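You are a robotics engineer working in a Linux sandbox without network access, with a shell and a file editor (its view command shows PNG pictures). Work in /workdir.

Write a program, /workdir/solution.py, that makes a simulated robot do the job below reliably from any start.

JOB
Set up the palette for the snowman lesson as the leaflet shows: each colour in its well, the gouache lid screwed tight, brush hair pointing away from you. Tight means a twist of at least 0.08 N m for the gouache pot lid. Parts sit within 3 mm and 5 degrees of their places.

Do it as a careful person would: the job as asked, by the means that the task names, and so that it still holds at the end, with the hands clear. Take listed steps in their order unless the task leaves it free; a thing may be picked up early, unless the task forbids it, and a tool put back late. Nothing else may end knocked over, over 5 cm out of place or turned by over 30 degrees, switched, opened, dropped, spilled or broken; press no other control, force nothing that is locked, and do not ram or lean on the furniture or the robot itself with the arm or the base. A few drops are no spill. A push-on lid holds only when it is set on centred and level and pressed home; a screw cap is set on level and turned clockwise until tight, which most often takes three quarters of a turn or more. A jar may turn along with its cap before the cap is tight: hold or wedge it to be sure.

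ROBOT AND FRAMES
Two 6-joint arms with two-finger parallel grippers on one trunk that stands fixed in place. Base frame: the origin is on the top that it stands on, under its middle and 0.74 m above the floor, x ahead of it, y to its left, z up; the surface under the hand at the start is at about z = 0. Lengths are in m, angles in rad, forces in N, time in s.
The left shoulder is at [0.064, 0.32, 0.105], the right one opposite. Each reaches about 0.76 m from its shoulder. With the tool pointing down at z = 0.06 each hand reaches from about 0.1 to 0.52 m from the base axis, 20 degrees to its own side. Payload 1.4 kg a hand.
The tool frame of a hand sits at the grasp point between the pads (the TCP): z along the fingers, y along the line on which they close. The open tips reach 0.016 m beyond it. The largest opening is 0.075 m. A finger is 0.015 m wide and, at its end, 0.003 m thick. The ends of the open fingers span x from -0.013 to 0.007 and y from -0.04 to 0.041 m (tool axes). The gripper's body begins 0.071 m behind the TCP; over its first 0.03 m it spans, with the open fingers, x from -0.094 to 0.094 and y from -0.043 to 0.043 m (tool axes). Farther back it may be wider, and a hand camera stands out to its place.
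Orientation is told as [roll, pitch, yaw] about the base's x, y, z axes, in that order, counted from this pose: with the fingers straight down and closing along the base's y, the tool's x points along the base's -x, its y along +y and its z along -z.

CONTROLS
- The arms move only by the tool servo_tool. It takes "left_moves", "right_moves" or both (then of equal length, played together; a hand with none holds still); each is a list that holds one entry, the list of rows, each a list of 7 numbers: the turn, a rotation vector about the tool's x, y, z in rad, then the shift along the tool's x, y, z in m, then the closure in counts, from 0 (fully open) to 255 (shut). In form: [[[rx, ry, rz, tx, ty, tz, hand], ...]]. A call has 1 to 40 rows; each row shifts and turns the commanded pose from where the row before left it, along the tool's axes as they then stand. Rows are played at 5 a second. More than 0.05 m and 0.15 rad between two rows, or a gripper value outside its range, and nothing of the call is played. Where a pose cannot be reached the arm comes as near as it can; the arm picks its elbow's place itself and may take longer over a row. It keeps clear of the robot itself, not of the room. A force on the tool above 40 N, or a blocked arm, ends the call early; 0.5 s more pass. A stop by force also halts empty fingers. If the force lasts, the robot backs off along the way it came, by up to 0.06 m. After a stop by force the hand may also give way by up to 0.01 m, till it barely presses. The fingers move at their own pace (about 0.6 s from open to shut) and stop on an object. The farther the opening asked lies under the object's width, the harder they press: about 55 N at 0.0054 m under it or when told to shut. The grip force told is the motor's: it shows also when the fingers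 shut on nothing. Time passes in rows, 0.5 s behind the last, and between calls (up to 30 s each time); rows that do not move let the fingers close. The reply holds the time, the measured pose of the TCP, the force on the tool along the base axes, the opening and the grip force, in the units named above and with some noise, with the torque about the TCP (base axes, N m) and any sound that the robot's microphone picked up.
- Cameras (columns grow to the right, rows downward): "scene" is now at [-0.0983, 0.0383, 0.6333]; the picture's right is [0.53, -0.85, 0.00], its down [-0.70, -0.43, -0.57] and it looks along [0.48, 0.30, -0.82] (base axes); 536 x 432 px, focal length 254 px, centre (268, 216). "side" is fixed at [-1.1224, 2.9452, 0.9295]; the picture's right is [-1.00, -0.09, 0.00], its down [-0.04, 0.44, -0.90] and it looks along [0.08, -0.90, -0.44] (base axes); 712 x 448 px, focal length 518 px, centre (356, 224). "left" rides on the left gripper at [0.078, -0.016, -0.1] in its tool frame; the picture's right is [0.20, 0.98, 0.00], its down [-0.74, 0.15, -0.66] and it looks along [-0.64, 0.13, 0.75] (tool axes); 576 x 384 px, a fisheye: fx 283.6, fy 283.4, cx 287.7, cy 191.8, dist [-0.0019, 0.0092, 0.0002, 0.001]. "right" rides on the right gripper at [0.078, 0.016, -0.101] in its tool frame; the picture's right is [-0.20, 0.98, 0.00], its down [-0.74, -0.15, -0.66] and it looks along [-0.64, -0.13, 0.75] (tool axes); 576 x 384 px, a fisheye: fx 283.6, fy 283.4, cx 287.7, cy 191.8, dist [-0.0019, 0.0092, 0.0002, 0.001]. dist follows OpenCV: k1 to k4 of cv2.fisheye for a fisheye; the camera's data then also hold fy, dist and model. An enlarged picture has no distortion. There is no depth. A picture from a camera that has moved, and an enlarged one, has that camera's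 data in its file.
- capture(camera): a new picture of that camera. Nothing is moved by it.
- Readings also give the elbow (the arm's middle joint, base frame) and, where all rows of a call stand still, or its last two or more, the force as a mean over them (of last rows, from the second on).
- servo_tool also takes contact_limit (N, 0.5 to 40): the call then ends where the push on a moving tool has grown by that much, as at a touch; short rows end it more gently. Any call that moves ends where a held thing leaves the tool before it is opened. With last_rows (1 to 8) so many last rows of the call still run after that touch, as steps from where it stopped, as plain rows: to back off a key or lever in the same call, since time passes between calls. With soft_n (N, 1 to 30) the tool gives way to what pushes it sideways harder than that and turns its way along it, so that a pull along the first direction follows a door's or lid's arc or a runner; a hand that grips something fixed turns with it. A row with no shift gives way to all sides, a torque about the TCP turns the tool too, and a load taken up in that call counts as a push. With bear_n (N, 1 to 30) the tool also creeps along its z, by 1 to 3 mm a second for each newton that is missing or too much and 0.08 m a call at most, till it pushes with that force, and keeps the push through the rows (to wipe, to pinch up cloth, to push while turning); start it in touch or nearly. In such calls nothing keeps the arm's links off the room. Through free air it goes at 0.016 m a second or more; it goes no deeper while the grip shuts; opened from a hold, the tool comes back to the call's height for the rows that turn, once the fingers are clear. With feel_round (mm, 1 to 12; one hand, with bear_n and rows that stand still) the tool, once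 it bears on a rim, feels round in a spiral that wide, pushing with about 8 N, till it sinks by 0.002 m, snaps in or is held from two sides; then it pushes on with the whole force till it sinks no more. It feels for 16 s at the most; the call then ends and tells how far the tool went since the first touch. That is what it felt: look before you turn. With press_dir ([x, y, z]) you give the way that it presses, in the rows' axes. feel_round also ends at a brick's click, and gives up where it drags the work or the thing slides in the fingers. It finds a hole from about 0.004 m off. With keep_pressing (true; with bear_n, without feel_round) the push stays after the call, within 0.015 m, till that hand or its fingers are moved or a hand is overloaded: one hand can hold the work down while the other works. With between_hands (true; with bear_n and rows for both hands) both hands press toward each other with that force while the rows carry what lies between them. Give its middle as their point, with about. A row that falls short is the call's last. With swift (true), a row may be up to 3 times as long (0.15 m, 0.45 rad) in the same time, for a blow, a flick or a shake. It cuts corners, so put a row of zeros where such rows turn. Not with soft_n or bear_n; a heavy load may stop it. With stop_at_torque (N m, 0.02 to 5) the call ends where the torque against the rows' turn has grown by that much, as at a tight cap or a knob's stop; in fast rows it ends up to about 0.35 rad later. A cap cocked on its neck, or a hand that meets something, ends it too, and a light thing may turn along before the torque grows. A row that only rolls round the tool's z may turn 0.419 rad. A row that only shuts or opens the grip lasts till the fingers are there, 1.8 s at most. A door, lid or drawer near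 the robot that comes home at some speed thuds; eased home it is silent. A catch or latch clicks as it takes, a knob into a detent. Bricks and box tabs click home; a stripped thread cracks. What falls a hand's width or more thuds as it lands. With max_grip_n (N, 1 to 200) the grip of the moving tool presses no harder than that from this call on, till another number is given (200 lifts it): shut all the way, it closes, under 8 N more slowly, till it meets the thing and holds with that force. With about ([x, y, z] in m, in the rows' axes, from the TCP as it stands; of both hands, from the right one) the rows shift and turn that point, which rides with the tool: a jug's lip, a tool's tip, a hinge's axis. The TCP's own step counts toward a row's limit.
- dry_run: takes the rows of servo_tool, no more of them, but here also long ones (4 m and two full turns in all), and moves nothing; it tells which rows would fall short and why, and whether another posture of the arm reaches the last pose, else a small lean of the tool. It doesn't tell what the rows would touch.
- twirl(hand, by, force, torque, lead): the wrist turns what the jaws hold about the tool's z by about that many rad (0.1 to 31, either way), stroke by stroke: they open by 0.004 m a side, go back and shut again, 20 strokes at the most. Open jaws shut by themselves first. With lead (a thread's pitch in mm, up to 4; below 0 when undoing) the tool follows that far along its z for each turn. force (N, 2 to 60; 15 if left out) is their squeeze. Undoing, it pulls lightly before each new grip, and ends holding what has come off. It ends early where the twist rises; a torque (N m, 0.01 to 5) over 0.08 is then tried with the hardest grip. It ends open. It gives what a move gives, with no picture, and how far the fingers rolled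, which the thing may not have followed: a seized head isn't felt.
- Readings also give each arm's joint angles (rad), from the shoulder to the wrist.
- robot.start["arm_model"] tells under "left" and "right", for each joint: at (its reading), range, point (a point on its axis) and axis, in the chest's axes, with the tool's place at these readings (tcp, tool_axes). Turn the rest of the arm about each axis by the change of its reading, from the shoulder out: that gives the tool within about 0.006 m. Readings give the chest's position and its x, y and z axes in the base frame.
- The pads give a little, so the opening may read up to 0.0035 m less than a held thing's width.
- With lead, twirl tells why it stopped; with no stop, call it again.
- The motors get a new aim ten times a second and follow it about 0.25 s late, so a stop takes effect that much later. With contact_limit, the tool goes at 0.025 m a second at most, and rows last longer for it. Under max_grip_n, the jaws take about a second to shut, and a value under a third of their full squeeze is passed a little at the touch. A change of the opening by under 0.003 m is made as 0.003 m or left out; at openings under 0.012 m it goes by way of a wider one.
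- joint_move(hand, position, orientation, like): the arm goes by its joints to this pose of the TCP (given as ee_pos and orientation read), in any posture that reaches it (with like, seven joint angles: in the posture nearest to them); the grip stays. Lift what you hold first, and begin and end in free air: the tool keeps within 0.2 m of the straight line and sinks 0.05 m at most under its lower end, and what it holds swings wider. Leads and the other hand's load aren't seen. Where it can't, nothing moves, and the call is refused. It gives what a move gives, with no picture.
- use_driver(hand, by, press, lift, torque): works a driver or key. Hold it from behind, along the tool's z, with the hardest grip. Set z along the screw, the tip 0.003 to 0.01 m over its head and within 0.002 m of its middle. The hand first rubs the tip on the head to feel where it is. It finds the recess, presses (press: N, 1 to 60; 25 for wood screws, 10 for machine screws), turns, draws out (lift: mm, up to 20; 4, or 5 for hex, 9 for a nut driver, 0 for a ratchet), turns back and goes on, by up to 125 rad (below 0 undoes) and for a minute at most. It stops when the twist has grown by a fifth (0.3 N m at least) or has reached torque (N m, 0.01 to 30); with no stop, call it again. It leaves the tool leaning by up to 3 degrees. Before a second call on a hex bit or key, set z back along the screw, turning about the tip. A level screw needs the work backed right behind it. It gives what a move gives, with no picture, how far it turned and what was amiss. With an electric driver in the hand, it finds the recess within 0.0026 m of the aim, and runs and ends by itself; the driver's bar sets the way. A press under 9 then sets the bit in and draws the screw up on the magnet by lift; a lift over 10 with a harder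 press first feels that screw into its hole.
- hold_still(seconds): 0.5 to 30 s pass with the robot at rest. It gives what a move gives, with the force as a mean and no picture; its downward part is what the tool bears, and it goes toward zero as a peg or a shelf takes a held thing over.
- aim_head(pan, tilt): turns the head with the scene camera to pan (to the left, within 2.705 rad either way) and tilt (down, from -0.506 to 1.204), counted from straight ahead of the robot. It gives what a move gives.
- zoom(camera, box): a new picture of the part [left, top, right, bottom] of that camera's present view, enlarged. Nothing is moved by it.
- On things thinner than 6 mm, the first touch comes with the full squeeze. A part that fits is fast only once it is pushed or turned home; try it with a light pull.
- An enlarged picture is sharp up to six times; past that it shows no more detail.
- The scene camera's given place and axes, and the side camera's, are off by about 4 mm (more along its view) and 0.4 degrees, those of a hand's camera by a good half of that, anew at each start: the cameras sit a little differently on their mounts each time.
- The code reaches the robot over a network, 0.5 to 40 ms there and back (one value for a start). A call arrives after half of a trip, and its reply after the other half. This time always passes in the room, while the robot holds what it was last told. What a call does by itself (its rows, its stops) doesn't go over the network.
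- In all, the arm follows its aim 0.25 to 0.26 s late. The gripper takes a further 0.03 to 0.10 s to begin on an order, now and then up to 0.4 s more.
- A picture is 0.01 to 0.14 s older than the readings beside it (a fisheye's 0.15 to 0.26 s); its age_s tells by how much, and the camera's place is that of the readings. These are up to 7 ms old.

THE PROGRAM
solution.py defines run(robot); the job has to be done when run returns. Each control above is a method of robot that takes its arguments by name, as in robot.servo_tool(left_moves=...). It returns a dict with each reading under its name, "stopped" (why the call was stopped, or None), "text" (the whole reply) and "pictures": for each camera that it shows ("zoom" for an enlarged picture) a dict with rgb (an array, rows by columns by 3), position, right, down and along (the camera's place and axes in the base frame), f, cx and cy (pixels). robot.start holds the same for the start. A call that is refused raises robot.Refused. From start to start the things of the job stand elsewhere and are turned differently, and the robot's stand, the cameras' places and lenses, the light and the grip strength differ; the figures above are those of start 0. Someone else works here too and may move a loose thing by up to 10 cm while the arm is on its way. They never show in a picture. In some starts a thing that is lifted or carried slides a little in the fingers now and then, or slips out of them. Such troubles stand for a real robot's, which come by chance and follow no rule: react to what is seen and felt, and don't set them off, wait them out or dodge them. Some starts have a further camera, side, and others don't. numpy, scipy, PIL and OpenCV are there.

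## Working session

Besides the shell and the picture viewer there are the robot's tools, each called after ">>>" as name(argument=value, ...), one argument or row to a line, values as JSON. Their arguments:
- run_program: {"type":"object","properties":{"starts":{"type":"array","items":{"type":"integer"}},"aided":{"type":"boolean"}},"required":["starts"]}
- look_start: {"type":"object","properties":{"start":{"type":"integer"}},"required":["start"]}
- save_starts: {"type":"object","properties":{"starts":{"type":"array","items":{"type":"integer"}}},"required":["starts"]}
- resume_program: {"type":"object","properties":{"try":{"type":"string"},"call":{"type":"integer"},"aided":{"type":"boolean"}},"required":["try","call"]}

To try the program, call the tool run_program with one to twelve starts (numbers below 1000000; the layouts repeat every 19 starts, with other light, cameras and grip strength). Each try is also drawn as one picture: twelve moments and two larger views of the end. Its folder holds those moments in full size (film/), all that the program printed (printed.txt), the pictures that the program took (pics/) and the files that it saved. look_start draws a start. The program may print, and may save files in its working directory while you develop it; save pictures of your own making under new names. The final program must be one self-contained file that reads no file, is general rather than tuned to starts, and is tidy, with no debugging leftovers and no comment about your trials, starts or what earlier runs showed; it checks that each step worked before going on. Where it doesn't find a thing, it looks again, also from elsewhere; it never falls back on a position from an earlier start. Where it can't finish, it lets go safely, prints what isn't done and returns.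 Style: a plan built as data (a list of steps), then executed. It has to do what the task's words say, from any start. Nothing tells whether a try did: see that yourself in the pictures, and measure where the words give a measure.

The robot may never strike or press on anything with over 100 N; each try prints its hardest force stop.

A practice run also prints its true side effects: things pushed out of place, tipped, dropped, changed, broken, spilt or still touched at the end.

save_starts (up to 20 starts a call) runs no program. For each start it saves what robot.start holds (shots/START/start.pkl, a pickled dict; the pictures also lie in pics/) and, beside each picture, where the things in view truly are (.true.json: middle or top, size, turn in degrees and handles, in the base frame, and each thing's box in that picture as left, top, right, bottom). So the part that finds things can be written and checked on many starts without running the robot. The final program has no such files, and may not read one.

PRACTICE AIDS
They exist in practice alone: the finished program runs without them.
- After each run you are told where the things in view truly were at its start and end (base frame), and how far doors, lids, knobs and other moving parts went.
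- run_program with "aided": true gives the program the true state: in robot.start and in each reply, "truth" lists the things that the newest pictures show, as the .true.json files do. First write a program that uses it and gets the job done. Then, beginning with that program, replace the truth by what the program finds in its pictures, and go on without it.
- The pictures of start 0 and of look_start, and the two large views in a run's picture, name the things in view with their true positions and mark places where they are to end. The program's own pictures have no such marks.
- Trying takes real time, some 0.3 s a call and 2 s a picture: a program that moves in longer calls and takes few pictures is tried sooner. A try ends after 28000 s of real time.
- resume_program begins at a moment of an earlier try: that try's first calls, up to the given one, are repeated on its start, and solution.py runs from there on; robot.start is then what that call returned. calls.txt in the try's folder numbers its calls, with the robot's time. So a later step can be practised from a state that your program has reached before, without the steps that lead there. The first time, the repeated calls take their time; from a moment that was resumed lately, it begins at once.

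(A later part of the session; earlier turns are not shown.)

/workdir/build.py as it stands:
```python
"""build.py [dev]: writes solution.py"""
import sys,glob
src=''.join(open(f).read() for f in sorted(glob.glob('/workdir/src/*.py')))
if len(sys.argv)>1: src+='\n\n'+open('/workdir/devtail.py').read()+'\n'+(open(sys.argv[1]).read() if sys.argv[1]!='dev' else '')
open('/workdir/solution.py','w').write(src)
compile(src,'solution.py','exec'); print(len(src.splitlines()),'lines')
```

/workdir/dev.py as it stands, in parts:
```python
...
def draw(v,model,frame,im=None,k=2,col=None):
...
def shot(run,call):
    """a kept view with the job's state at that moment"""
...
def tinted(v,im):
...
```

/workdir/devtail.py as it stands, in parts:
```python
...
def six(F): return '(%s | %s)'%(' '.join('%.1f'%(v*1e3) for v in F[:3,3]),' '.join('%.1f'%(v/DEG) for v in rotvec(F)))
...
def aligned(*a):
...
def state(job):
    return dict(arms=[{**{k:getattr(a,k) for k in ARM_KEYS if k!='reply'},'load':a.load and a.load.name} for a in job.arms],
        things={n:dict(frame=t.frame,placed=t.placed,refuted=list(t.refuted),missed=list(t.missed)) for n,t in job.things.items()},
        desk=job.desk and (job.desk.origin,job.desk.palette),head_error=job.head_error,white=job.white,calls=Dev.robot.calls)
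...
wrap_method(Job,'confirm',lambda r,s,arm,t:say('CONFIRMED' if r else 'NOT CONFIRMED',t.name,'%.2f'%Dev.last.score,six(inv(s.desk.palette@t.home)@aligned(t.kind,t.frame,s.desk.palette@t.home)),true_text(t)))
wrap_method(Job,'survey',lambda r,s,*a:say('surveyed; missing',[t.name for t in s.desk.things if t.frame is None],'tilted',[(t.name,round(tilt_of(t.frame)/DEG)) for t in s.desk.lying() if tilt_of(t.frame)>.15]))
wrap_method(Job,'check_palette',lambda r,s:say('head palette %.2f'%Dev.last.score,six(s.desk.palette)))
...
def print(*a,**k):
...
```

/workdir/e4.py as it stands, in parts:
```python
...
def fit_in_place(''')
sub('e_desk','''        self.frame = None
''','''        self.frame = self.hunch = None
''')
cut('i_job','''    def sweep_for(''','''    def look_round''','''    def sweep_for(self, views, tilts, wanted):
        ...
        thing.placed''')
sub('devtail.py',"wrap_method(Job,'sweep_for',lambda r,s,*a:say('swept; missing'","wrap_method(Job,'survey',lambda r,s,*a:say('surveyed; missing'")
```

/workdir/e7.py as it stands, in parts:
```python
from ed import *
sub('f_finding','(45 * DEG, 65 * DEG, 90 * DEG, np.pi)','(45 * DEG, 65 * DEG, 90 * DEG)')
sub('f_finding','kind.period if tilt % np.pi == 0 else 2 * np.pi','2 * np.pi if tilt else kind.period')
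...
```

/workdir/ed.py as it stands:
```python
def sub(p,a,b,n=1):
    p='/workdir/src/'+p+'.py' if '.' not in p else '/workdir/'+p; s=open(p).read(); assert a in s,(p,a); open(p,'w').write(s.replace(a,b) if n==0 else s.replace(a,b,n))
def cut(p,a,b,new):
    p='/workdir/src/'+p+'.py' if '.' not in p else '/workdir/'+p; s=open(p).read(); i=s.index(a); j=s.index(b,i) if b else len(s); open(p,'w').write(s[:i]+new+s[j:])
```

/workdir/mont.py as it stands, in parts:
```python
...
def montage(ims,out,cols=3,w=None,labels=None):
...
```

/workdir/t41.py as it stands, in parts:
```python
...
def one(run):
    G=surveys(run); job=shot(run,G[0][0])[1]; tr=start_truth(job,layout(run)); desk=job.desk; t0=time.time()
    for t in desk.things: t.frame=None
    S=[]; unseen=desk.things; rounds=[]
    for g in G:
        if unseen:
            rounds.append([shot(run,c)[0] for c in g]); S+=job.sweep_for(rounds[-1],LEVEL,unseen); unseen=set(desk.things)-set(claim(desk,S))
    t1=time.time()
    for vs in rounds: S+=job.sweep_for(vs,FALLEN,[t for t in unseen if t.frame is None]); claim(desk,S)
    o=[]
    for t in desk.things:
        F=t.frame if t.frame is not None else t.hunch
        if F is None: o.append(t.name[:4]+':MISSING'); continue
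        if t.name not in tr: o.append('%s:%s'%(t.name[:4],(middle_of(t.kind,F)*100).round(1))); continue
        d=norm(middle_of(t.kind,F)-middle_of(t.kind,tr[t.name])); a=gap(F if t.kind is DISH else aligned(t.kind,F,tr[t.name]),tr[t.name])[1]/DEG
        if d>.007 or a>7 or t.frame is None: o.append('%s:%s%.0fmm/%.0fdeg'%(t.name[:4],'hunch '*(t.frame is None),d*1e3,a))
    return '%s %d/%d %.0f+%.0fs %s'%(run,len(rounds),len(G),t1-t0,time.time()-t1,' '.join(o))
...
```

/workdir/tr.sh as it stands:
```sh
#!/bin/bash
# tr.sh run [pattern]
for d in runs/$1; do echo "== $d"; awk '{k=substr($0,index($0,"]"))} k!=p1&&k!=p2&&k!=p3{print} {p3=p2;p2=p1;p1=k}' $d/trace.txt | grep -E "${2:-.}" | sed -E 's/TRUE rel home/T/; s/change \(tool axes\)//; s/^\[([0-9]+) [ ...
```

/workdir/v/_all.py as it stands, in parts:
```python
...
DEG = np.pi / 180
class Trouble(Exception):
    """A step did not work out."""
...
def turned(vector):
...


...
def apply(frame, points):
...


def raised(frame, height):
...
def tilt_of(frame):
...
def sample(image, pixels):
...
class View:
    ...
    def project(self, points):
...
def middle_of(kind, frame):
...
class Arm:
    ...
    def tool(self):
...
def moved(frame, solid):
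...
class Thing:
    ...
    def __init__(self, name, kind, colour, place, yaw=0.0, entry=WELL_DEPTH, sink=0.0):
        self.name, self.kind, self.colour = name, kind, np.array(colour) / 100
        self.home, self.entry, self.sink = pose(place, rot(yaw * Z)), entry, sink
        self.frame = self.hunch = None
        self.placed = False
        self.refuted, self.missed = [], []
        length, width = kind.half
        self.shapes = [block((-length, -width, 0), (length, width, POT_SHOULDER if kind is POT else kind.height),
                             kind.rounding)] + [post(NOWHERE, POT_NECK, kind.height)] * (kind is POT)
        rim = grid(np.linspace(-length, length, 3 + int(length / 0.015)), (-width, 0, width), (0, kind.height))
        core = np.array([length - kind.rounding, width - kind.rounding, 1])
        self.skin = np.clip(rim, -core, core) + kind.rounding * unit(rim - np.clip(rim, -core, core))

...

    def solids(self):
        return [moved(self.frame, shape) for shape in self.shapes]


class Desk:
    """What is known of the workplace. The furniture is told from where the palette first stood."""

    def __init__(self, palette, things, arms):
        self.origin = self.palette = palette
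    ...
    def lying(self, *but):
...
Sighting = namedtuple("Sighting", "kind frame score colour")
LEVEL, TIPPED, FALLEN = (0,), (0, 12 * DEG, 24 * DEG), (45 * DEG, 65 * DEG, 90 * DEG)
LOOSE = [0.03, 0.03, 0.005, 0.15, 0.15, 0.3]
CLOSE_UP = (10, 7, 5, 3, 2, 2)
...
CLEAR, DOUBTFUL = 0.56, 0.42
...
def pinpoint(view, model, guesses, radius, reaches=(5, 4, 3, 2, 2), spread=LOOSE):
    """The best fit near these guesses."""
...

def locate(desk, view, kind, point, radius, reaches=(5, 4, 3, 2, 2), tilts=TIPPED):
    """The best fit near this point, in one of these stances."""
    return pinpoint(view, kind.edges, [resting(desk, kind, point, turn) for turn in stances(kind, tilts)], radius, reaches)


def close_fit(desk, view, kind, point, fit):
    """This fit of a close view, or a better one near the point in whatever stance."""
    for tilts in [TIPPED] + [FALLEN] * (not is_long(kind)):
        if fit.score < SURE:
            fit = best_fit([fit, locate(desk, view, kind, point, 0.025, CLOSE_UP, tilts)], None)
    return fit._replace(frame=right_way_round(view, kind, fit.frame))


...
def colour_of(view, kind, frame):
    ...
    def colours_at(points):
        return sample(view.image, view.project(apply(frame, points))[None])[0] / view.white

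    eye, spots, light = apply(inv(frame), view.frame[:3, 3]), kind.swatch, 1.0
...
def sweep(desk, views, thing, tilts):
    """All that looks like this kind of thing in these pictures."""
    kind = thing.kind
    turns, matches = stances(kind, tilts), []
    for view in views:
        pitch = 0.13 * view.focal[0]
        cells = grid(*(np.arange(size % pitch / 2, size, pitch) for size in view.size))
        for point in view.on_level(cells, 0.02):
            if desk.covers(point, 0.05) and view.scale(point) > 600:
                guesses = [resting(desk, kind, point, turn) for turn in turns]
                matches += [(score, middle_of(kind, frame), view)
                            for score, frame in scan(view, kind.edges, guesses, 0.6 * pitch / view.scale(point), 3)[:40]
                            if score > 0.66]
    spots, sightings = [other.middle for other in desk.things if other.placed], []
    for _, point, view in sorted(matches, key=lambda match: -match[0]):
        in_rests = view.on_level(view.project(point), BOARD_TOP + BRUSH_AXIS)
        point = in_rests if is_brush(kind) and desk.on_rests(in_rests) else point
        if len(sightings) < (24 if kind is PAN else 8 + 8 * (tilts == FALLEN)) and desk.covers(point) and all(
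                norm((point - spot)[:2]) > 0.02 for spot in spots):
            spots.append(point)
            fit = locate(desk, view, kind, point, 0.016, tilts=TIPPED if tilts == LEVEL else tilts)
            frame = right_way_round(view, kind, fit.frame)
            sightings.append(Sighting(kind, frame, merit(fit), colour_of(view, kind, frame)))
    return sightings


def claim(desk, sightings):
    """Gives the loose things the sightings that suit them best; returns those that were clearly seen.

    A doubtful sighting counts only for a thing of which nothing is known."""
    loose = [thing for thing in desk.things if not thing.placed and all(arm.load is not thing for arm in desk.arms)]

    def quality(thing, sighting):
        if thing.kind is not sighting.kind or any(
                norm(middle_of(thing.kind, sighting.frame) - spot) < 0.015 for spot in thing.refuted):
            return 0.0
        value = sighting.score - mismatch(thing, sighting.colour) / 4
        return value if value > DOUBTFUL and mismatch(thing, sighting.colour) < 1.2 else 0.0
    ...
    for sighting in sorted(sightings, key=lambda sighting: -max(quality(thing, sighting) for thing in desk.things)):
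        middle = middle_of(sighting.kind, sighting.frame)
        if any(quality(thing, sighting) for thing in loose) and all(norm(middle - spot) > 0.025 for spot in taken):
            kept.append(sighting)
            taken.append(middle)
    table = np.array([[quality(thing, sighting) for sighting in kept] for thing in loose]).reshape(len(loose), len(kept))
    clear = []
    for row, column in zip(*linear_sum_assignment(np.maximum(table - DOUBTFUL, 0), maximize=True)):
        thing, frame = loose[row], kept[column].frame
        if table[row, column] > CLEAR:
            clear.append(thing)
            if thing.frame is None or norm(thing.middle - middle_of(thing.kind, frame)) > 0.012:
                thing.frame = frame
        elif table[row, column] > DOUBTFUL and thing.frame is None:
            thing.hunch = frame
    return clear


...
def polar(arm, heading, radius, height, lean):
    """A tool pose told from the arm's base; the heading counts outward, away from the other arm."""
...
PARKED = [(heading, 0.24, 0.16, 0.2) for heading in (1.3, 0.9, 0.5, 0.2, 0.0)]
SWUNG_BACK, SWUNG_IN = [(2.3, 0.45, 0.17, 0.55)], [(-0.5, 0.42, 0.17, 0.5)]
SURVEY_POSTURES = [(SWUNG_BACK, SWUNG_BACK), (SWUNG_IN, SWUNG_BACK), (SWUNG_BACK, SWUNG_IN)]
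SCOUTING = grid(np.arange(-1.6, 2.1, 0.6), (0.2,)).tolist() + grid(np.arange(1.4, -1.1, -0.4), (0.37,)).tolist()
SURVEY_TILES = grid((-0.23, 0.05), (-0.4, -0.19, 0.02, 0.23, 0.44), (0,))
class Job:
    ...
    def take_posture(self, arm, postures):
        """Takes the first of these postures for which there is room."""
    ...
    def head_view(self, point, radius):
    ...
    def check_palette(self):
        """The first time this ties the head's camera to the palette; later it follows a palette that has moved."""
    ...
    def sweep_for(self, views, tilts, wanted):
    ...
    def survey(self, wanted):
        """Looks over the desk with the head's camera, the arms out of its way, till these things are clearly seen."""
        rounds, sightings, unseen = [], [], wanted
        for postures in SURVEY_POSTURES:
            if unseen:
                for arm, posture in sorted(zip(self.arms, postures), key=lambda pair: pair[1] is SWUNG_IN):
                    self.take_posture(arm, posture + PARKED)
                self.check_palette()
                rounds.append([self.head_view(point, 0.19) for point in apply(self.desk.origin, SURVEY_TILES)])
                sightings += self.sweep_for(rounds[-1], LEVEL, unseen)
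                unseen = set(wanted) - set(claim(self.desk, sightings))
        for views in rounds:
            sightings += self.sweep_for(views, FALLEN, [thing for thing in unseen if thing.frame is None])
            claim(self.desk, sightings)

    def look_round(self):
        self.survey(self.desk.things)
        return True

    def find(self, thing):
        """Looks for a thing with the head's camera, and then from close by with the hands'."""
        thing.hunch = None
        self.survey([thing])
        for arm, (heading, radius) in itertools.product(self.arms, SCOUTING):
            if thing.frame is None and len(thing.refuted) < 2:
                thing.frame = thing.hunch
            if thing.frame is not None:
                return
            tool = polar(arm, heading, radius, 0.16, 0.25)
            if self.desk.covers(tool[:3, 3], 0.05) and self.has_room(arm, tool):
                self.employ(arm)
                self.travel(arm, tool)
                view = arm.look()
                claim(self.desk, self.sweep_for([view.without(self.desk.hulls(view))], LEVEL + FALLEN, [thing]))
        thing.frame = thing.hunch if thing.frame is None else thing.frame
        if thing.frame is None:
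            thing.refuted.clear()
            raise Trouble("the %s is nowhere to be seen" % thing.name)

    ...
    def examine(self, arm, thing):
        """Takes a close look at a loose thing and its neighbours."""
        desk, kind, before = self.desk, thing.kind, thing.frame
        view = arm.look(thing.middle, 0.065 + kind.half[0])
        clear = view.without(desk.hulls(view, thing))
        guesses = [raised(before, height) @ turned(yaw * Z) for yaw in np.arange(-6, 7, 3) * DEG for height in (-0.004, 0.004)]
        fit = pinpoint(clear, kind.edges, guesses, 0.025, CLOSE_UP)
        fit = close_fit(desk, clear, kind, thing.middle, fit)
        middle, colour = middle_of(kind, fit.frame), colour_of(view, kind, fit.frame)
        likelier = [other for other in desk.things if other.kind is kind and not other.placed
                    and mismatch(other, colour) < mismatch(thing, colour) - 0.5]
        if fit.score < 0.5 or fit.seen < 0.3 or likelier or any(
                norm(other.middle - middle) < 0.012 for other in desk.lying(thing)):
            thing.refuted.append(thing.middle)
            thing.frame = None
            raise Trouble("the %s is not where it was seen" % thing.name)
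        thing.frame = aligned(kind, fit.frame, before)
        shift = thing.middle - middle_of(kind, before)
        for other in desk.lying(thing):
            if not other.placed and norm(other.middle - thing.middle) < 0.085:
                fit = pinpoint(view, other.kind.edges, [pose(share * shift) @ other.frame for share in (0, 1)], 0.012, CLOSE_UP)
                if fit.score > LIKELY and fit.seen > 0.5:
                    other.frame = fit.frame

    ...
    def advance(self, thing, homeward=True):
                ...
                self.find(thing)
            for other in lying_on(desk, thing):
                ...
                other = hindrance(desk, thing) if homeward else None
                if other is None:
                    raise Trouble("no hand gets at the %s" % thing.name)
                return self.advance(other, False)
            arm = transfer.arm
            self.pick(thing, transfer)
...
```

View /workdir/v/a.png

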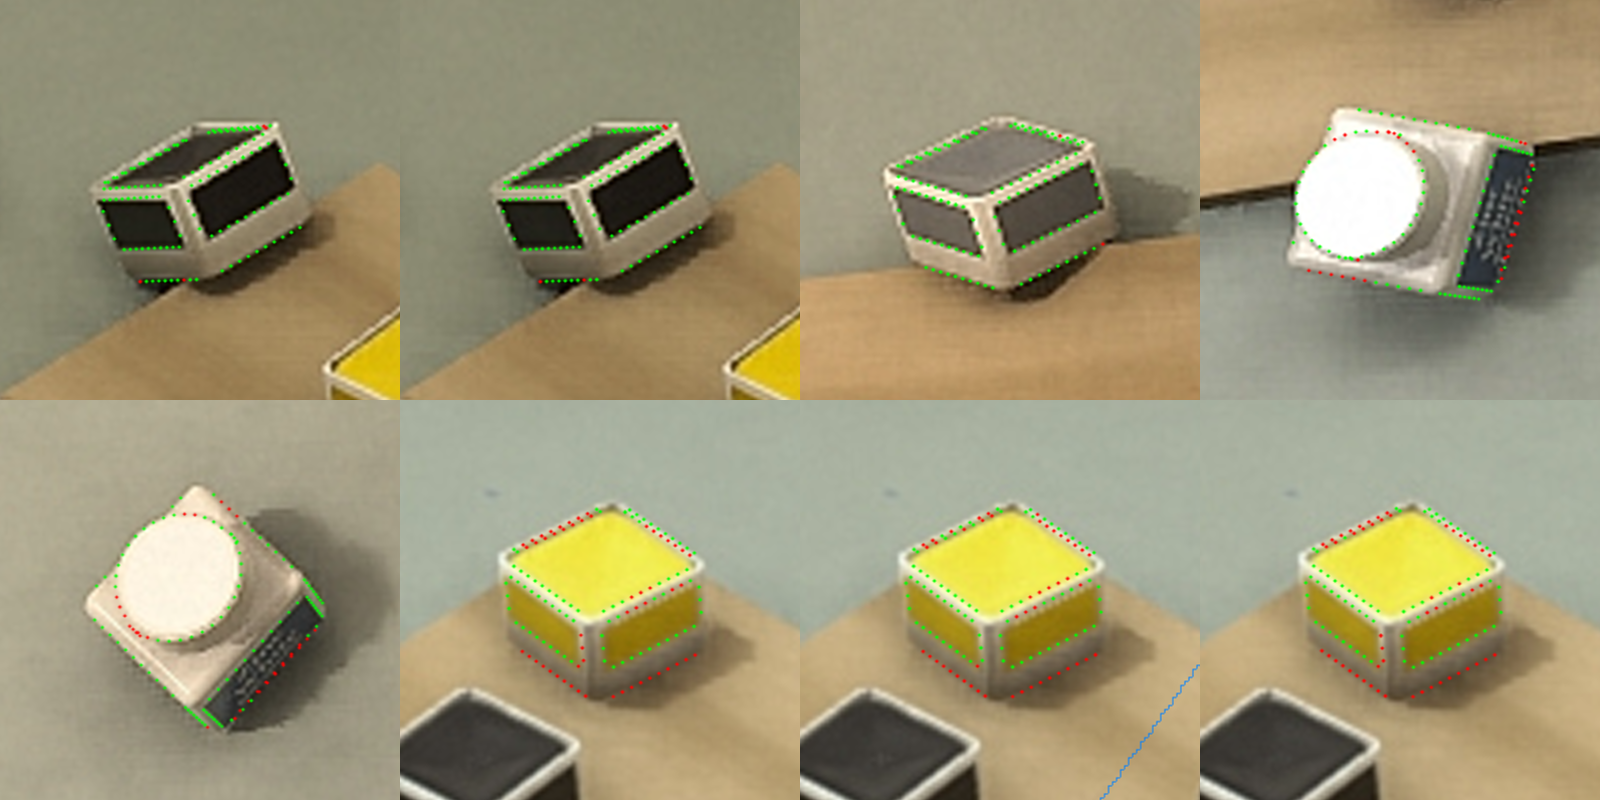

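```bash
cd /workdir && cat > e8.py <<'EOF'
from ed import *
sub('f_finding','LEVEL, TIPPED, FALLEN = (0,), (0, 12 * DEG, 24 * DEG), (45 * DEG, 65 * DEG, 90 * DEG)',
 'LEVEL, TIPPED, FALLEN = (0,), (20 * DEG,), (45 * DEG, 65 * DEG, 90 * DEG)\nSTANDING = (0, 12 * DEG, 24 * DEG)')
sub('f_finding','tilts=TIPPED):','tilts=STANDING):')
sub('f_finding','for tilts in [TIPPED] + [FALLEN]','for tilts in [STANDING] + [FALLEN]')
sub('f_finding','tilts=TIPPED if tilts == LEVEL else tilts','tilts=FALLEN if tilts == FALLEN else STANDING')
sub('f_finding','''        return sample(view.image, view.project(apply(frame, points))[None])[0] / view.white
''','''        values = sample(view.image, view.project(apply(frame, points))[None])[0]
        return np.where(values > 235, (values / view.white).max(1, keepdims=True), values / view.white)
''')
cut('f_finding','        thing, frame = loose[row], kept[column].frame','    return clear','''        thing, frame, value = loose[row], kept[column].frame, table[row, column]
        unknown = thing.frame is None or thing.doubtful
        if value > CLEAR:
            clear.append(thing)
        if value > DOUBTFUL and unknown or value > CLEAR and norm(thing.middle - middle_of(thing.kind, frame)) > 0.012:
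            thing.frame, thing.doubtful = frame, value <= CLEAR or tilt_of(frame) > 35 * DEG
''')
sub('f_finding','A doubtful sighting counts only for a thing of which nothing is known.','A doubtful sighting counts only for a thing of which nothing better is known.')
sub('e_desk','''        self.frame = self.hunch = None
        self.placed = False
''','''        self.frame = None
        self.placed = self.doubtful = False
''')
sub('e_desk','''    def solids(self):
        return [moved(self.frame, shape) for shape in self.shapes]
''','''    def solids(self):
        return [moved(self.frame, shape) for shape in self.shapes]

    def refute(self):
        """It is not where it was thought to be."""
        self.refuted.append(self.middle)
        self.frame = None
''')
cut('i_job','                sightings += self.sweep_for(rounds[-1], LEVEL','    def look_round','''            for tilts in (LEVEL, TIPPED):
                sightings += self.sweep_for(rounds[-1], tilts, unseen)
                unseen = set(wanted) - set(claim(self.desk, sightings))
        for views in rounds:
            sightings += self.sweep_for(views, FALLEN, unseen)
            unseen = set(wanted) - set(claim(self.desk, sightings))

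''')
sub('i_job','''        rounds, sightings, unseen = [], [], wanted
        for postures in SURVEY_POSTURES:
            if unseen:
                for arm, posture in sorted(zip(self.arms, postures), key=lambda pair: pair[1] is SWUNG_IN):
                    self.take_posture(arm, posture + PARKED)
                self.check_palette()
                rounds.append([self.head_view(point, 0.19) for point in apply(self.desk.origin, SURVEY_TILES)])
''','''        rounds, sightings, unseen = [], [], wanted
        for postures in SURVEY_POSTURES:
            if not unseen:
                return
            for arm, posture in sorted(zip(self.arms, postures), key=lambda pair: pair[1] is SWUNG_IN):
                self.take_posture(arm, posture + PARKED)
            self.check_palette()
            rounds.append([self.head_view(point, 0.19) for point in apply(self.desk.origin, SURVEY_TILES)])
''')
cut('i_job','        thing.hunch = None\n','            tool = polar(arm, heading, radius, 0.16, 0.25)','''        self.survey([thing])
        for arm, (heading, radius) in itertools.product(self.arms, SCOUTING):
            if thing.frame is not None and not (thing.doubtful and len(thing.refuted) > 1):
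                return
''')
sub('i_job','        thing.frame = thing.hunch if thing.frame is None else thing.frame\n','')
sub('i_job','''            thing.refuted.append(thing.middle)
            thing.frame = None
''','''            thing.refute()
''')
sub('i_job','        thing.frame = aligned(kind, fit.frame, before)\n','        thing.frame, thing.doubtful = aligned(kind, fit.frame, before), False\n')
sub('i_job','''                if other is None:
                    raise Trouble("no hand''','''                if other is None:
                    if thing.doubtful:
                        thing.refute()
                    raise Trouble("no hand''')
sub('devtail.py','placed=t.placed,','placed=t.placed,doubtful=t.doubtful,')
sub('devtail.py',"'tilted',[","'doubtful',[t.name for t in s.desk.lying() if t.doubtful],'tilted',[")
sub('t41.py','''rounds.append([shot(run,c)[0] for c in g]); S+=job.sweep_for(rounds[-1],LEVEL,unseen); unseen=set(desk.things)-set(claim(desk,S))''','''rounds.append([shot(run,c)[0] for c in g])
            for tl in(LEVEL,TIPPED): S+=job.sweep_for(rounds[-1],tl,unseen); unseen=set(desk.things)-set(claim(desk,S))''')
sub('t41.py','S+=job.sweep_for(vs,FALLEN,[t for t in unseen if t.frame is None]); claim(desk,S)','S+=job.sweep_for(vs,FALLEN,unseen); unseen=set(desk.things)-set(claim(desk,S))')
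sub('t41.py','F=t.frame if t.frame is not None else t.hunch','F=t.frame')
sub('t41.py',"or t.frame is None: o","or t.doubtful: o")
sub('t41.py',"'hunch '*(t.frame is None)","'hunch '*t.doubtful")
EOF
python e8.py && export OMP_NUM_THREADS=1 && time python t41.py
```

```text
multiprocessing.pool.RemoteTraceback: 
"""
Traceback (most recent call last):
  File "/workdir/t41.py", line 19, in one
    if d>.007 or a>7 or t.doubtful: o.append('%s:%s%.0fmm/%.0fdeg'%(t.name[:4],'hunch '*t.doubtful,d*1e3,a))
                                                                               ~~~~~~~~^~~~~~~~~~~
TypeError: can't multiply sequence by non-int of type 'numpy.bool'
"""

The above exception was the direct cause of the following exception:

Traceback (most recent call last):
  File "/workdir/t41.py", line 23, in <module>
    print('\n'.join(mp.Pool(2).map(one,sys.argv[1:] or RUNS,1)))
                    ~~~~~~~~~~~~~~^^^^^^^^^^^^^^^^^^^^^^^^^^^^
TypeError: can't multiply sequence by non-int of type 'numpy.bool'

real	4m16.308s
user	8m23.189s
sys	0m1.209s
```

```bash
cd /workdir && sed -i "s/'hunch '\*t.doubtful/'hunch '*bool(t.doubtful)/" t41.py && export OMP_NUM_THREADS=1 && time python t41.py
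cat > x6.py <<'EOF'
_mp=make_plan
def make_plan(): return _mp()[12:]
EOF
python build.py x6.py
```

```text
018_start0 3/3 91+30s goua:hunch 1mm/9deg dipp:8mm/1deg lid:[ 7.4 63.   1. ]
018_start1 2/2 49+0s blac:11mm/3deg lid:[14.1 48.   0.7]
018_start2 1/1 47+0s lemo:11mm/2deg grey:13mm/3deg blac:9mm/3deg mixi:8mm/1deg lid:[36.4 16.4  1.9]
018_start4 3/3 75+45s lemo:hunch 3mm/5deg coba:4mm/7deg lid:[21.  36.8  1.8]
018_start5 1/3 41+0s grey:8mm/3deg red :9mm/4deg lid:[19.  16.8  1.7]
018_start13 1/1 40+0s lid:[ 4.9 -7.6  0.8]
013_start3 1/1 50+0s lemo:9mm/2deg mixi:8mm/1deg lid:[20.9 -8.   2. ]
013_start12 1/3 42+0s mixi:8mm/1deg lid:[15.9 -5.3  1.1]
2200 lines
real	4m18.756s
user	8m23.672s
sys	0m1.282s
```

>>> run_program(
  starts=[2,4,7,12],
  aided=true,
)

```text
start 2: the program ran to its end; ended at 777 s after 373 calls; force stops 0; side effects: none; picture: runs/019_start2/film.png
truly, at the start (base frame, m): ochre paint pan middle [0.426, 0.247, 0.02], turned -107.0 degrees; orange paint pan middle [0.122, 0.015, 0.011], turned 77.0 degrees; lemon paint pan middle [0.493, 0.334, 0.02], turned 50.0 degrees; leaf green paint pan middle [0.266, 0.22, 0.02], turned 83.0 degrees; turquoise paint pan middle [0.509, 0.134, 0.02], turned 141.0 degrees; cobalt paint pan middle [0.273, 0.168, 0.02], turned 87.0 degrees; violet paint pan middle [0.334, 0.219, 0.02], turned -105.0 degrees; grey paint pan middle [0.526, 0.207, 0.019], turned -45.0 degrees; sienna paint pan middle [0.224, 0.162, 0.02], turned -89.0 degrees; red paint pan middle [0.419, 0.135, 0.02], turned -94.0 degrees; rose paint pan middle [0.209, 0.052, 0.02], turned -164.0 degrees; black paint pan middle [0.357, 0.346, 0.017], turned -93.0 degrees; mixing dish middle [0.3, -0.385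, 0.02], turned 0.0 degrees; steel dipper middle [0.508, -0.43, 0.032], turned 66.0 degrees; square gouache pot middle [0.081, 0.109, 0.023], turned -48.0 degrees; teal wash brush middle [0.349, -0.475, 0.029], turned 0.0 degrees
truly, at the end (base frame, m): ochre paint pan middle [0.426, 0.247, 0.02], turned -107.0 degrees; orange paint pan middle [0.122, 0.015, 0.011], turned 77.0 degrees; lemon paint pan middle [0.493, 0.334, 0.02], turned 50.0 degrees; leaf green paint pan middle [0.266, 0.22, 0.02], turned 83.0 degrees; turquoise paint pan middle [0.509, 0.134, 0.02], turned 141.0 degrees; cobalt paint pan middle [0.273, 0.168, 0.02], turned 87.0 degrees; violet paint pan middle [0.334, 0.219, 0.02], turned -105.0 degrees; grey paint pan middle [0.526, 0.207, 0.018], turned -44.0 degrees; sienna paint pan middle [0.224, 0.162, 0.02], turned -90.0 degrees; red paint pan middle [0.419, 0.135, 0.02], turned -94.0 degrees; rose paint pan middle [0.209, 0.052, 0.02], turned -164.0 degrees; black paint pan middle [0.357, 0.346, 0.016], turned -92.0 degrees; mixing dish middle [0.35, -0.151, 0.025], turned -90.0 degrees; steel dipper middle [0.399, -0.273, 0.037], turned 65.0 degrees; square gouache pot middle [0.294, -0.272, 0.037], turned 0.0 degrees; teal wash brush middle [0.348, 0.056, 0.043], turned 1.0 degrees
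Not done: put the round brush in its place

start 4: the program ran to its end; ended at 926 s after 441 calls; force stops 0; side effects: none; picture: runs/019_start4/film.png
truly, at the start (base frame, m): ochre paint pan middle [0.4, 0.614, 0.02], turned 126.0 degrees; orange paint pan middle [0.319, 0.547, 0.02], turned 28.0 degrees; lemon paint pan middle [0.486, 0.699, 0.02], turned 173.0 degrees; leaf green paint pan middle [0.206, 0.485, 0.02], turned -114.0 degrees; turquoise paint pan middle [0.362, 0.7, 0.02], turned -136.0 degrees; cobalt paint pan middle [0.103, 0.404, 0.011], turned -176.0 degrees; violet paint pan middle [0.07, 0.537, 0.011], turned -134.0 degrees; grey paint pan middle [0.486, 0.589, 0.02], turned -140.0 degrees; sienna paint pan middle [0.094, 0.625, 0.011], turned 92.0 degrees; red paint pan middle [0.419, 0.535, 0.02], turned -94.0 degrees; rose paint pan middle [0.227, 0.683, 0.02], turned -123.0 degrees; black paint pan middle [0.419, 0.671, 0.02], turned -86.0 degrees; mixing dish middle [0.3, 0.015, 0.02], turned 0.0 degrees; steel dipper middle [0.413, 0.022, 0.032], turned 180.0 degrees; square gouache pot middle [0.036, 0.602, 0.023], turned -99.0 degrees; teal wash brush middle [0.349, -0.075, 0.029], turned 0.0 degrees
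truly, at the end (base frame, m): ochre paint pan middle [0.4, 0.614, 0.02], turned 126.0 degrees; orange paint pan middle [0.319, 0.547, 0.02], turned 28.0 degrees; lemon paint pan middle [0.486, 0.699, 0.02], turned 173.0 degrees; leaf green paint pan middle [0.206, 0.485, 0.02], turned -114.0 degrees; turquoise paint pan middle [0.362, 0.7, 0.02], turned -136.0 degrees; cobalt paint pan middle [0.103, 0.404, 0.011], turned -176.0 degrees; violet paint pan middle [0.07, 0.537, 0.011], turned -134.0 degrees; grey paint pan middle [0.486, 0.589, 0.02], turned -140.0 degrees; sienna paint pan middle [0.094, 0.625, 0.011], turned 92.0 degrees; red paint pan middle [0.419, 0.535, 0.02], turned -94.0 degrees; rose paint pan middle [0.227, 0.683, 0.02], turned -123.0 degrees; black paint pan middle [0.419, 0.671, 0.02], turned -86.0 degrees; mixing dish middle [0.35, 0.249, 0.025], turned -90.0 degrees; steel dipper middle [0.401, 0.129, 0.037], turned -149.0 degrees; square gouache pot middle [0.295, 0.128, 0.037], turned -178.0 degrees; teal wash brush middle [0.349, 0.456, 0.043], turned 0.0 degrees
Not done: put the round brush in its place

start 7: the program ran to its end; ended at 1016 s after 560 calls; force stops 0; side effects: none; picture: runs/019_start7/film.png
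truly, at the start (base frame, m): ochre paint pan middle [0.468, 0.495, 0.02], turned -26.0 degrees; orange paint pan middle [0.182, 0.233, 0.02], turned 22.0 degrees; lemon paint pan middle [0.492, 0.612, 0.02], turned 85.0 degrees; leaf green paint pan middle [0.282, 0.553, 0.02], turned 137.0 degrees; turquoise paint pan middle [0.486, 0.435, 0.02], turned -95.0 degrees; cobalt paint pan middle [0.145, 0.384, 0.011], turned 136.0 degrees; violet paint pan middle [0.358, 0.425, 0.02], turned -79.0 degrees; grey paint pan middle [0.36, 0.614, 0.02], turned 116.0 degrees; sienna paint pan middle [0.046, 0.506, 0.011], turned 138.0 degrees; red paint pan middle [0.419, 0.435, 0.02], turned -94.0 degrees; rose paint pan middle [0.17, 0.324, 0.017], turned 3.0 degrees; black paint pan middle [0.433, 0.601, 0.02], turned 96.0 degrees; mixing dish middle [0.3, -0.085, 0.02], turned 0.0 degrees; steel dipper middle [0.449, -0.068, 0.032], turned -111.0 degrees; square gouache pot middle [0.168, 0.444, 0.029], turned 116.0 degrees; teal wash brush middle [0.349, -0.175, 0.029], turned 0.0 degrees
truly, at the end (base frame, m): ochre paint pan middle [0.468, 0.495, 0.02], turned -26.0 degrees; orange paint pan middle [0.182, 0.233, 0.02], turned 22.0 degrees; lemon paint pan middle [0.492, 0.612, 0.02], turned 85.0 degrees; leaf green paint pan middle [0.282, 0.553, 0.02], turned 137.0 degrees; turquoise paint pan middle [0.486, 0.435, 0.02], turned -95.0 degrees; cobalt paint pan middle [0.145, 0.384, 0.011], turned 136.0 degrees; violet paint pan middle [0.358, 0.425, 0.02], turned -79.0 degrees; grey paint pan middle [0.36, 0.614, 0.02], turned 116.0 degrees; sienna paint pan middle [0.046, 0.506, 0.011], turned 138.0 degrees; red paint pan middle [0.419, 0.435, 0.02],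 turned -94.0 degrees; rose paint pan middle [0.17, 0.324, 0.016], turned 1.0 degrees; black paint pan middle [0.433, 0.601, 0.02], turned 96.0 degrees; mixing dish middle [0.35, 0.149, 0.025], turned -90.0 degrees; steel dipper middle [0.4, 0.028, 0.037], turned -111.0 degrees; square gouache pot middle [0.295, 0.028, 0.037], turned 1.0 degrees; teal wash brush middle [0.352, 0.356, 0.043], turned 0.0 degrees
Not done: put the round brush in its place

start 12: the program ran to its end; ended at 3765 s after 2269 calls; force stops 0; side effects: none; picture: runs/019_start12/film.png
truly, at the start (base frame, m): ochre paint pan middle [0.407, 0.072, 0.02], turned -160.0 degrees; orange paint pan middle [0.085, -0.072, 0.011], turned 8.0 degrees; lemon paint pan middle [0.53, 0.208, 0.017], turned 16.0 degrees; leaf green paint pan middle [0.352, 0.103, 0.02], turned -89.0 degrees; turquoise paint pan middle [0.497, 0.016, 0.02], turned -7.0 degrees; cobalt paint pan middle [0.115, 0.006, 0.011], turned 45.0 degrees; violet paint pan middle [0.285, 0.155, 0.02], turned -72.0 degrees; grey paint pan middle [0.388, 0.222, 0.02], turned -19.0 degrees; sienna paint pan middle [0.045, 0.107, 0.011], turned 25.0 degrees; red paint pan middle [0.505, 0.143, 0.02], turned 70.0 degrees; rose paint pan middle [0.209, 0.152, 0.02], turned 133.0 degrees; black paint pan middle [0.462, 0.229, 0.02], turned 81.0 degrees; mixing dish middle [0.306, -0.453, 0.02], turned -178.0 degrees; steel dipper middle [0.45, -0.485, 0.032], turned -90.0 degrees; square gouache pot middle [0.182, 0.016, 0.032], turned -3.0 degrees; teal wash brush middle [0.349, -0.575, 0.029], turned 0.0 degrees
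truly, at the end (base frame, m): ochre paint pan middle [0.407, 0.072, 0.02], turned -160.0 degrees; orange paint pan middle [0.085, -0.072, 0.011], turned 8.0 degrees; lemon paint pan middle [0.531, 0.208, 0.017], turned 15.0 degrees; leaf green paint pan middle [0.352, 0.103, 0.02], turned -89.0 degrees; turquoise paint pan middle [0.497, 0.016, 0.02], turned -7.0 degrees; cobalt paint pan middle [0.115, 0.006, 0.011], turned 45.0 degrees; violet paint pan middle [0.285, 0.155, 0.02], turned -72.0 degrees; grey paint pan middle [0.388, 0.222, 0.02], turned -19.0 degrees; sienna paint pan middle [0.045, 0.107, 0.011], turned 25.0 degrees; red paint pan middle [0.505, 0.143, 0.02], turned 70.0 degrees; rose paint pan middle [0.209, 0.152, 0.02], turned 133.0 degrees; black paint pan middle [0.462, 0.229, 0.02], turned 81.0 degrees; mixing dish middle [0.325, -0.438, 0.027], turned -179.0 degrees; steel dipper middle [0.4, -0.372, 0.037], turned 89.0 degrees; square gouache pot middle [0.295, -0.372, 0.037], turned 91.0 degrees; teal wash brush middle [0.346, -0.044, 0.043], turned 0.0 degrees
Not done: put the mixing dish in its place
Not done: put the round brush in its place
```

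```bash
cd /workdir && ./tr.sh 019_start2 | grep -v -E "^[0-9]+ (learn|palette|fingers|head|CHECK)" | head -110
```

```text
== runs/019_start2
2 STEP find the palette done
15 surveyed; missing [] doubtful [] tilted [('grey pan', 24), ('black pan', 23)]
15 STEP look over the desk done
15 plan mixing dish right cost 0.4 slant 1/0 open 72 home True skew 0 to (354.4 -148.1 14.0 | 0 0 -90.2)
26 examine mixing dish moved [-5.1 1.3 6.5] 1.7 deg tilt 2.2 z 10.1 score 0.83 ERR [-1.7 -2.4 0.6]
29 miss [0.2 0.7 1.4] [0.1 -0.2 0.] F [-0.6, 0.1, 0.6] 
31 picked mixing dish w 55.9 17.2
33 load 0.68/0.82 [-0.6 -1.3 -0.2] [0.1 -2.4 0.4] y -1.3 w 55.9 T [1. -2. 38.5] yaw -90.0 tilt 1
36 miss [-0.2 -0.7 -0.2] [-0.4 0.2 0.1] F [0.5, -0.3, -0.9] T [-1. 1. 13.5] yaw -89.0 tilt 2
37 load 0.66/0.83 [0.7 0.6 0.6] [-1.6 1.8 -0.4] y -1.3 w 55.9 T [-1. 1. 13.5] yaw -89.0 tilt 2
38 miss [-0.2 0.6 -0.3] [0.5 -0.2 0.1] F [0.5, 1.3, -1.3] T [1. 0. 13.5] yaw -90.0 tilt 1
39 load 0.64/0.83 [0.1 0.2 0.4] [-0.1 0.1 0.] y -1.1 w 55.9 T [1. 0. 13.5] yaw -90.0 tilt 1
40 miss [-0.3 0.4 0.3] [0. 0.3 0.] F [-0.2, -1.0, -0.9] T [0. 0. 11.5] yaw -90.0 tilt 1
41 miss [-0.1 0.2 2.1] [0. 0.3 0.] F [0.1, -0.7, 1.1] STOP T [0. 0. 0.5] yaw -90.0 tilt 0
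45 CONFIRMED mixing dish 0.89 (-0.4 -0.3 0.2 | -0.1 0.3 0.1) T [0. 0. 0.5] yaw -90.0 tilt 0
45 STEP put the mixing dish in its place done
45 plan gouache pot left cost 0.8 slant 1/0 open 52 home False skew 0 to (144.8 -51.2 0.0 | 0 0 -90.0)
56 examine gouache pot moved [-1.9 -1.8 3.3] 1.0 deg tilt 0.3 z 1.4 score 0.90 ERR [-1.1 -1. 1.4]
59 miss [0.9 0.8 0.7] [0.2 -0.1 -0.] F [-1.3, -0.7, -0.7] 
61 picked gouache pot w 35.6 15.4
63 load 0.88/0.77 [0.5 0.4 -0.3] [-0.1 -0.2 -0.5] y 0.3 w 35.6 T [-155. 219. 37.] yaw -179.0 tilt 0
65 miss [0.3 0.1 0.7] [0.1 0. 0.1] F [-0.2, -0.2, -0.1] T [-155. 220. -10.] yaw -180.0 tilt 0
66 miss [0.3 0.9 11.8] [0.2 0.1 0.2] F [-0.9, 0.9, 0.4] STOP T [-155. 221. -14.] yaw -180.0 tilt 0
69 plan gouache pot right cost 0.0 slant 0/0 open 52 home True skew 0 to (298.9 -268.9 14.0 | 0.0 0.0 89.8)
72 examine gouache pot moved [-1.7 5.2 1.1] 0.5 deg tilt 0.3 z 1.1 score 0.74 ERR [-1.4 2.2 1.1]
75 miss [0.1 0.2 0.2] [-0.1 0.2 -0.] F [0.3, 0.5, 0.8] 
77 picked gouache pot w 35.6 15.9
79 load 0.75/0.77 [0.8 -1.3 0.3] [0.2 0.2 -0.] y -1.3 w 35.6 T [0. 3. 39.] yaw 0.0 tilt 0
82 miss [0.1 0.2 0.6] [0.1 0. -0.3] F [0.3, 0.4, 0.2] T [0. 1. 16.] yaw 0.0 tilt 0
83 load 0.77/0.80 [-0.1 0.1 -0.1] [-0.3 -0.2 -0.1] y -1.3 w 35.6 T [0. 1. 16.] yaw 0.0 tilt 0
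84 miss [-0.2 -0.6 0.] [-0.1 -0.1 -0.2] F [0.0, -0.2, -0.9] T [0. 0. 12.] yaw 0.0 tilt 0
85 miss [-0.5 -0.5 1.3] [-0.1 -0.2 -0.2] F [0.3, -0.7, 6.2] T [0. 0. -0.] yaw 0.0 tilt 0
89 CONFIRMED gouache pot 0.74 (0 -0.3 -0.2 | 0.3 -0.5 -0.2) T [0. 0. -0.] yaw 0.0 tilt 0
89 STEP put the gouache pot in its place done
89 plan dipper right cost 1.3 slant 20/20 open 66 home True skew 0 to (403.9 -269.3 14.0 | 0.0 0.0 -0.2)
91 examine dipper moved [0.4 -0.7 2.8] 0.9 deg tilt 1.0 z 11.2 score 0.76 ERR [1.6 -1.9 2.2]
94 miss [0. 0.3 0.9] [0.1 0.1 0.2] F [0.0, -0.5, 0.7] 
96 picked dipper w 49.4 16.6
98 load 0.77/0.74 [-1.7 -0.1 -0.3] [-0.1 0.1 0.] y -0.2 w 49.4 T [-9. -5. 42.] yaw 66.0 tilt 1
101 miss [-0.5 -0.2 1.3] [-0.1 -0.3 -0.] F [-0.8, 0.6, 0.0] T [-2. -2. 17.] yaw 65.0 tilt 0
102 load 0.75/0.74 [-0.3 0. 0.6] [-0.2 0. 0.1] y -0.2 w 49.4 T [-2. -2. 17.] yaw 65.0 tilt 0
103 miss [-0.7 0.2 -0.1] [-0. 0. -0.] F [-0.7, 0.0, -0.4] T [-3. -1. 14.] yaw 65.0 tilt 1
104 miss [1.8 0.6 0.1] [0.1 -0.4 -0.1] F [0.1, 0.0, 0.3] T [-1. 0. 1.] yaw 65.0 tilt 0
108 CONFIRMED dipper 0.82 (-0.1 -0.6 0.0 | 0.2 -0.3 -0.0) T [-1. -1. -0.] yaw 65.0 tilt 0
108 STEP put the dipper in its place done
108 plan lid left cost 0.8 slant 2/0 open 50 home False skew 0 to (144.7 -81.2 0.0 | 0.0 0.0 0.0)
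111 examine lid moved [-0.2 3.1 -2.3] 2.1 deg tilt 0.2 z 9.6 score 0.91 
114 miss [0.4 -0.2 1.9] [0. -0.1 -0.1] F [0.9, -0.6, 0.9] 
116 picked lid w 34.1 16.2
118 load 0.90/0.73 [-0.7 -0.5 0.5] [0.7 0.8 -0.] y -0.4 w 34.1 
120 miss [0.1 -0.5 1.7] [-0.3 -0. 0.] F [-0.4, 0.3, 0.4] 
121 miss [0.4 -0.6 11.8] [-0.3 -0. 0.] F [-0.3, 1.7, -0.5] STOP 
124 plan lid right cost 0.0 slant 0/0 open 50 home True skew 0 to (298.9 -268.9 54.0 | 0.0 0.0 59.8)
127 examine lid moved [1.9 2.3 1.3] 1.0 deg tilt 1.0 z 1.3 score 0.88 
130 miss [-0.5 -0.1 0.8] [0.2 -0.1 0.1] F [-0.5, -0.1, 1.3] 
132 picked lid w 34.1 16.9
134 load 0.84/0.73 [-0.8 0.5 0.2] [-1.4 -0.2 -0.] y 0.2 w 34.1 
137 miss [-0.6 0.4 -0.3] [-0. 0.2 0.1] F [1.8, 0.1, 0.1] 
138 load 0.83/0.73 [0. -0. 0.3] [-0.5 -0.2 0.] y 0.1 w 34.1 
139 miss [0.1 -0. -0.1] [0. 0.1 -0.1] F [0.4, 0.1, 0.0] 
140 miss [-0.2 -0.1 0.9] [0.1 0.2 -0.2] F [-0.5, 0.0, 0.3] 
141 turn_lid 2.84 False F [0.4, 0.2, 3.7] M [-0.11, -0.07, 0.04] w 34.1 tool (1.1 0.1 -3.3 | 0.3 -0.3 -121.0) T [0. 0. -0.] yaw -2.0 tilt 0
145 CONFIRMED lid 0.76 (0.8 0.3 -1.9 | -1.1 -0.4 0.0) 
145 STEP put the lid in its place done
147 CONFIRMED lid 0.75 (-0.2 -0.6 -2.1 | -0.3 0.7 0.0) 
150 miss [0.6 -0. 0.6] [-0. -0.1 -0.1] F [0.5, -0.2, 1.0] 
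152 turn_lid 2.87 False F [0.4, -0.8, 1.7] M [-0.04, -0.06, 0.02] w 34.1 tool (1.2 0.3 -3.8 | 0.2 0.5 -120.9) T [0. 0. -0.] yaw -2.0 tilt 0
156 CONFIRMED lid 0.72 (0.8 0.6 -3.3 | -0.4 -0.2 0.0) 
158 CONFIRMED lid 0.76 (-0.2 -0.6 -3.6 | -0.4 0.7 0.0) 
161 miss [0.3 -0. -0.1] [0. 0. 0.1] F [-0.1, 0.1, -0.2] 
163 turn_lid 2.86 False F [-0.2, -0.6, 3.2] M [0.0, -0.06, 0.13] w 34.1 tool (0.9 0.2 -5.9 | 0.2 0.3 -119.8) T [0. 0. -0.] yaw -2.0 tilt 0
167 CONFIRMED lid 0.79 (0.8 0.3 -4.9 | -0.7 -0.3 0.0) 
169 CONFIRMED lid 0.82 (-0.1 -0.6 -5.2 | -0.4 0.8 -0.0) 
172 miss [-0.1 -0.2 0.4] [-0. 0.2 0.2] F [0.1, -0.2, 0.5] 
174 STOPPED stopped in row 3 (right hand): the torque grew by the amount asked; the commanded pose is now the measured one
174 turn_lid 0.02 True F [1.7, 0.7, -0.2] M [-0.01, 0.02, -0.01] w 33.8 tool (0.8 -0.3 -4.8 | 0 0.2 59.2) T [0. 0. -0.] yaw 1.0 tilt 0
175 STOPPED stopped in row 4 (right hand): the torque grew by the amount asked; the commanded pose is now the measured one
175 turn_lid 0.06 True F [1.1, 0.2, 0.3] M [-0.03, -0.02, -0.03] w 34.1 tool (0.4 -1.1 -4.9 | 0.4 0.3 54.7) T [0. -1. -0.] yaw 0.0 tilt 0
179 CONFIRMED lid 0.80 (-0.6 -0.9 -5.4 | -0.2 0.7 -0.0) 
179 STEP screw the lid tight done
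179 plan wash brush right cost 0.7 slant 10/10 open 30 home True skew 0 to (355.3 58.9 38.5 | 0.0 0.0 -0.2)
181 examine wash brush moved [0.2 0.2 0.1] 1.6 deg tilt 1.2 z 23.1 score 0.87 ERR [2.1 -1.6 -1.4]
184 miss [0.3 -0.5 1.5] [0. -0.1 0.2] F [-0.3, -0.5, 0.0] 
186 picked wash brush w 13.5 16.8
188 load 0.91/0.36 [0.3 -0.3 0.5] [0.2 0.5 -0.6] y -0.5 w 13.5 T [-4. 1. 28.] yaw 1.0 tilt 2
191 miss [-0.3 -0.6 -0.3] [-0.2 0. 0.] F [1.9, 1.3, 0.0] T [-2. 0. 14.] yaw 0.0 tilt 1
192 load 0.90/0.37 [-0.3 -0. 0.5] [0.4 -0.2 -0.] y -0.5 w 13.5 T [-2. 0. 14.] yaw 0.0 tilt 1
193 miss [-0.4 -0.6 -0.7] [-0.2 -0.1 -0.1] F [1.4, 2.1, 0.3] T [-2. 0. 11.] yaw 0.0 tilt 1
194 miss [-0.3 0.6 0.9] [0. -0.2 -0.] F [0.3, 0.3, 0.1] T [-1. 1. 2.] yaw 0.0 tilt 1
198 CONFIRMED wash brush 0.76 (0.0 0.2 -1.2 | -1.1 -0.7 0.0) T [-1. 1. -0.] yaw 0.0 tilt 0
198 STEP put the wash brush in its place done
198 plan round brush right cost 0.5 slant 11/10 open 28 home True skew 0 to (355.1 17.9 37.0 | 0.0 0.0 -0.2)
200 examine round brush moved [4.6 1. -4.3] 1.7 deg tilt 3.0 z 16.4 score 0.75 
203 miss [-0.2 0.3 0.6] [0. -0.2 0.3] F [-0.1, 0.1, 0.4] 
205 picked round brush w 10.4 29.0
207 TROUBLE in inspect_load : the round brush is not to be seen in the fingers
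207 PRINT put the round brush in its place: the round brush is not to be seen in the fingers
209 load 0.83/0.34 [1.1 -0.6 -1.2] [-1. 0.9 -0.7] y -1.2 w 10.4 
209 plan round brush right cost 0.3 slant 10/11 open 10 home True skew 0 to (355.1 17.9 37.0 | 0.0 0.0 -0.2)
211 load 0.93/0.34 [0.1 -0.3 -0.6] [-0.3 -0.2 0.2] y -1.4 w 10.4 
214 miss [-0.2 -0. 0.2] [0.1 0. -0.2] F [-0.4, -1.0, 0.2] 
215 load 0.95/0.34 [-0.3 -0.1 -0.4] [-0.1 -0.1 0.2] y -1.4 w 10.4 
216 miss [-0.6 -0.2 -1.] [0.2 -0. -0.3] F [-1.2, -0.7, -1.1] 
217 miss [-0.1 0.4 -0.5] [-0.2 -0.3 0.2] F [-0.1, 0.2, 0.3] 
221 NOT CONFIRMED round brush 0.74 (14.6 -2.7 -14.5 | -0.4 -3.8 0.5) 
221 TROUBLE in advance : the round brush does not sit in its place
221 PRINT put the round brush in its place: the round brush does not sit in its place
222 plan round brush left cost 2.2 slant 4/0 open 19 home True skew 0 to (355.1 17.9 37.0 | 0.0 0.0 -0.2)
225 examine round brush moved [-10.2 3.3 3.9] 1.7 deg tilt 2.5 z 26.3 score 0.81 
```

```bash
cd /workdir && export OMP_NUM_THREADS=1 && cat > t48.py <<'EOF'
from h import *
# t48 name run:call ... model drawn at the frame stored in the NEXT state (or the fit from the stored frame)
name=sys.argv[1]; ims=[]
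for a in sys.argv[2:]:
    run,c=a.split(':'); v,job=shot(run,int(c)); t=next(t for t in job.desk.things if name in t.name); arm=next((a for a in job.arms if a.load is t),None); g=arm.tool@arm.hold if arm else t.frame
    f=pinpoint(v,t.kind.edges,[raised(g,h)@turned(y*DEG*Z) for h in(-.004,0,.004) for y in(-3,0,3)],.02,CLOSE_UP); print(a,'%.2f/%.2f'%(f.score,f.seen),six(inv(job.desk.palette@t.home)@f.frame),'stored',six(inv(job.desk.palette@t.home)@g))
    ims.append(tinted(v,draw(v,t.kind.edges,f.frame)))
montage(ims,'v/a.png',2,800)
EOF
python t48.py round 019_start2:200 019_start2:207 019_start2:215 019_start2:221
```

```text
019_start2:200 0.75/1.00 (6.7 -551.9 -20.3 | 0.8 -2.7 0.2) stored (2.1 -552.9 -16.2 | 0.6 -1.3 0.7)
019_start2:207 0.96/0.34 (-5.7 -0.0 34.4 | -0.6 0.4 1.0) stored (-4.1 1.2 30.7 | 0.2 0.3 0.4)
019_start2:215 0.95/0.34 (-0.4 0.6 16.0 | 0.1 -0.3 -0.3) stored (-0.5 0.7 15.1 | 0.2 -0.1 -0.1)
019_start2:221 0.73/1.00 (3.2 0.0 -8.5 | -0.0 -4.8 0.9) stored (0.9 0.5 -1.3 | -0.1 -0.5 0.1)
```

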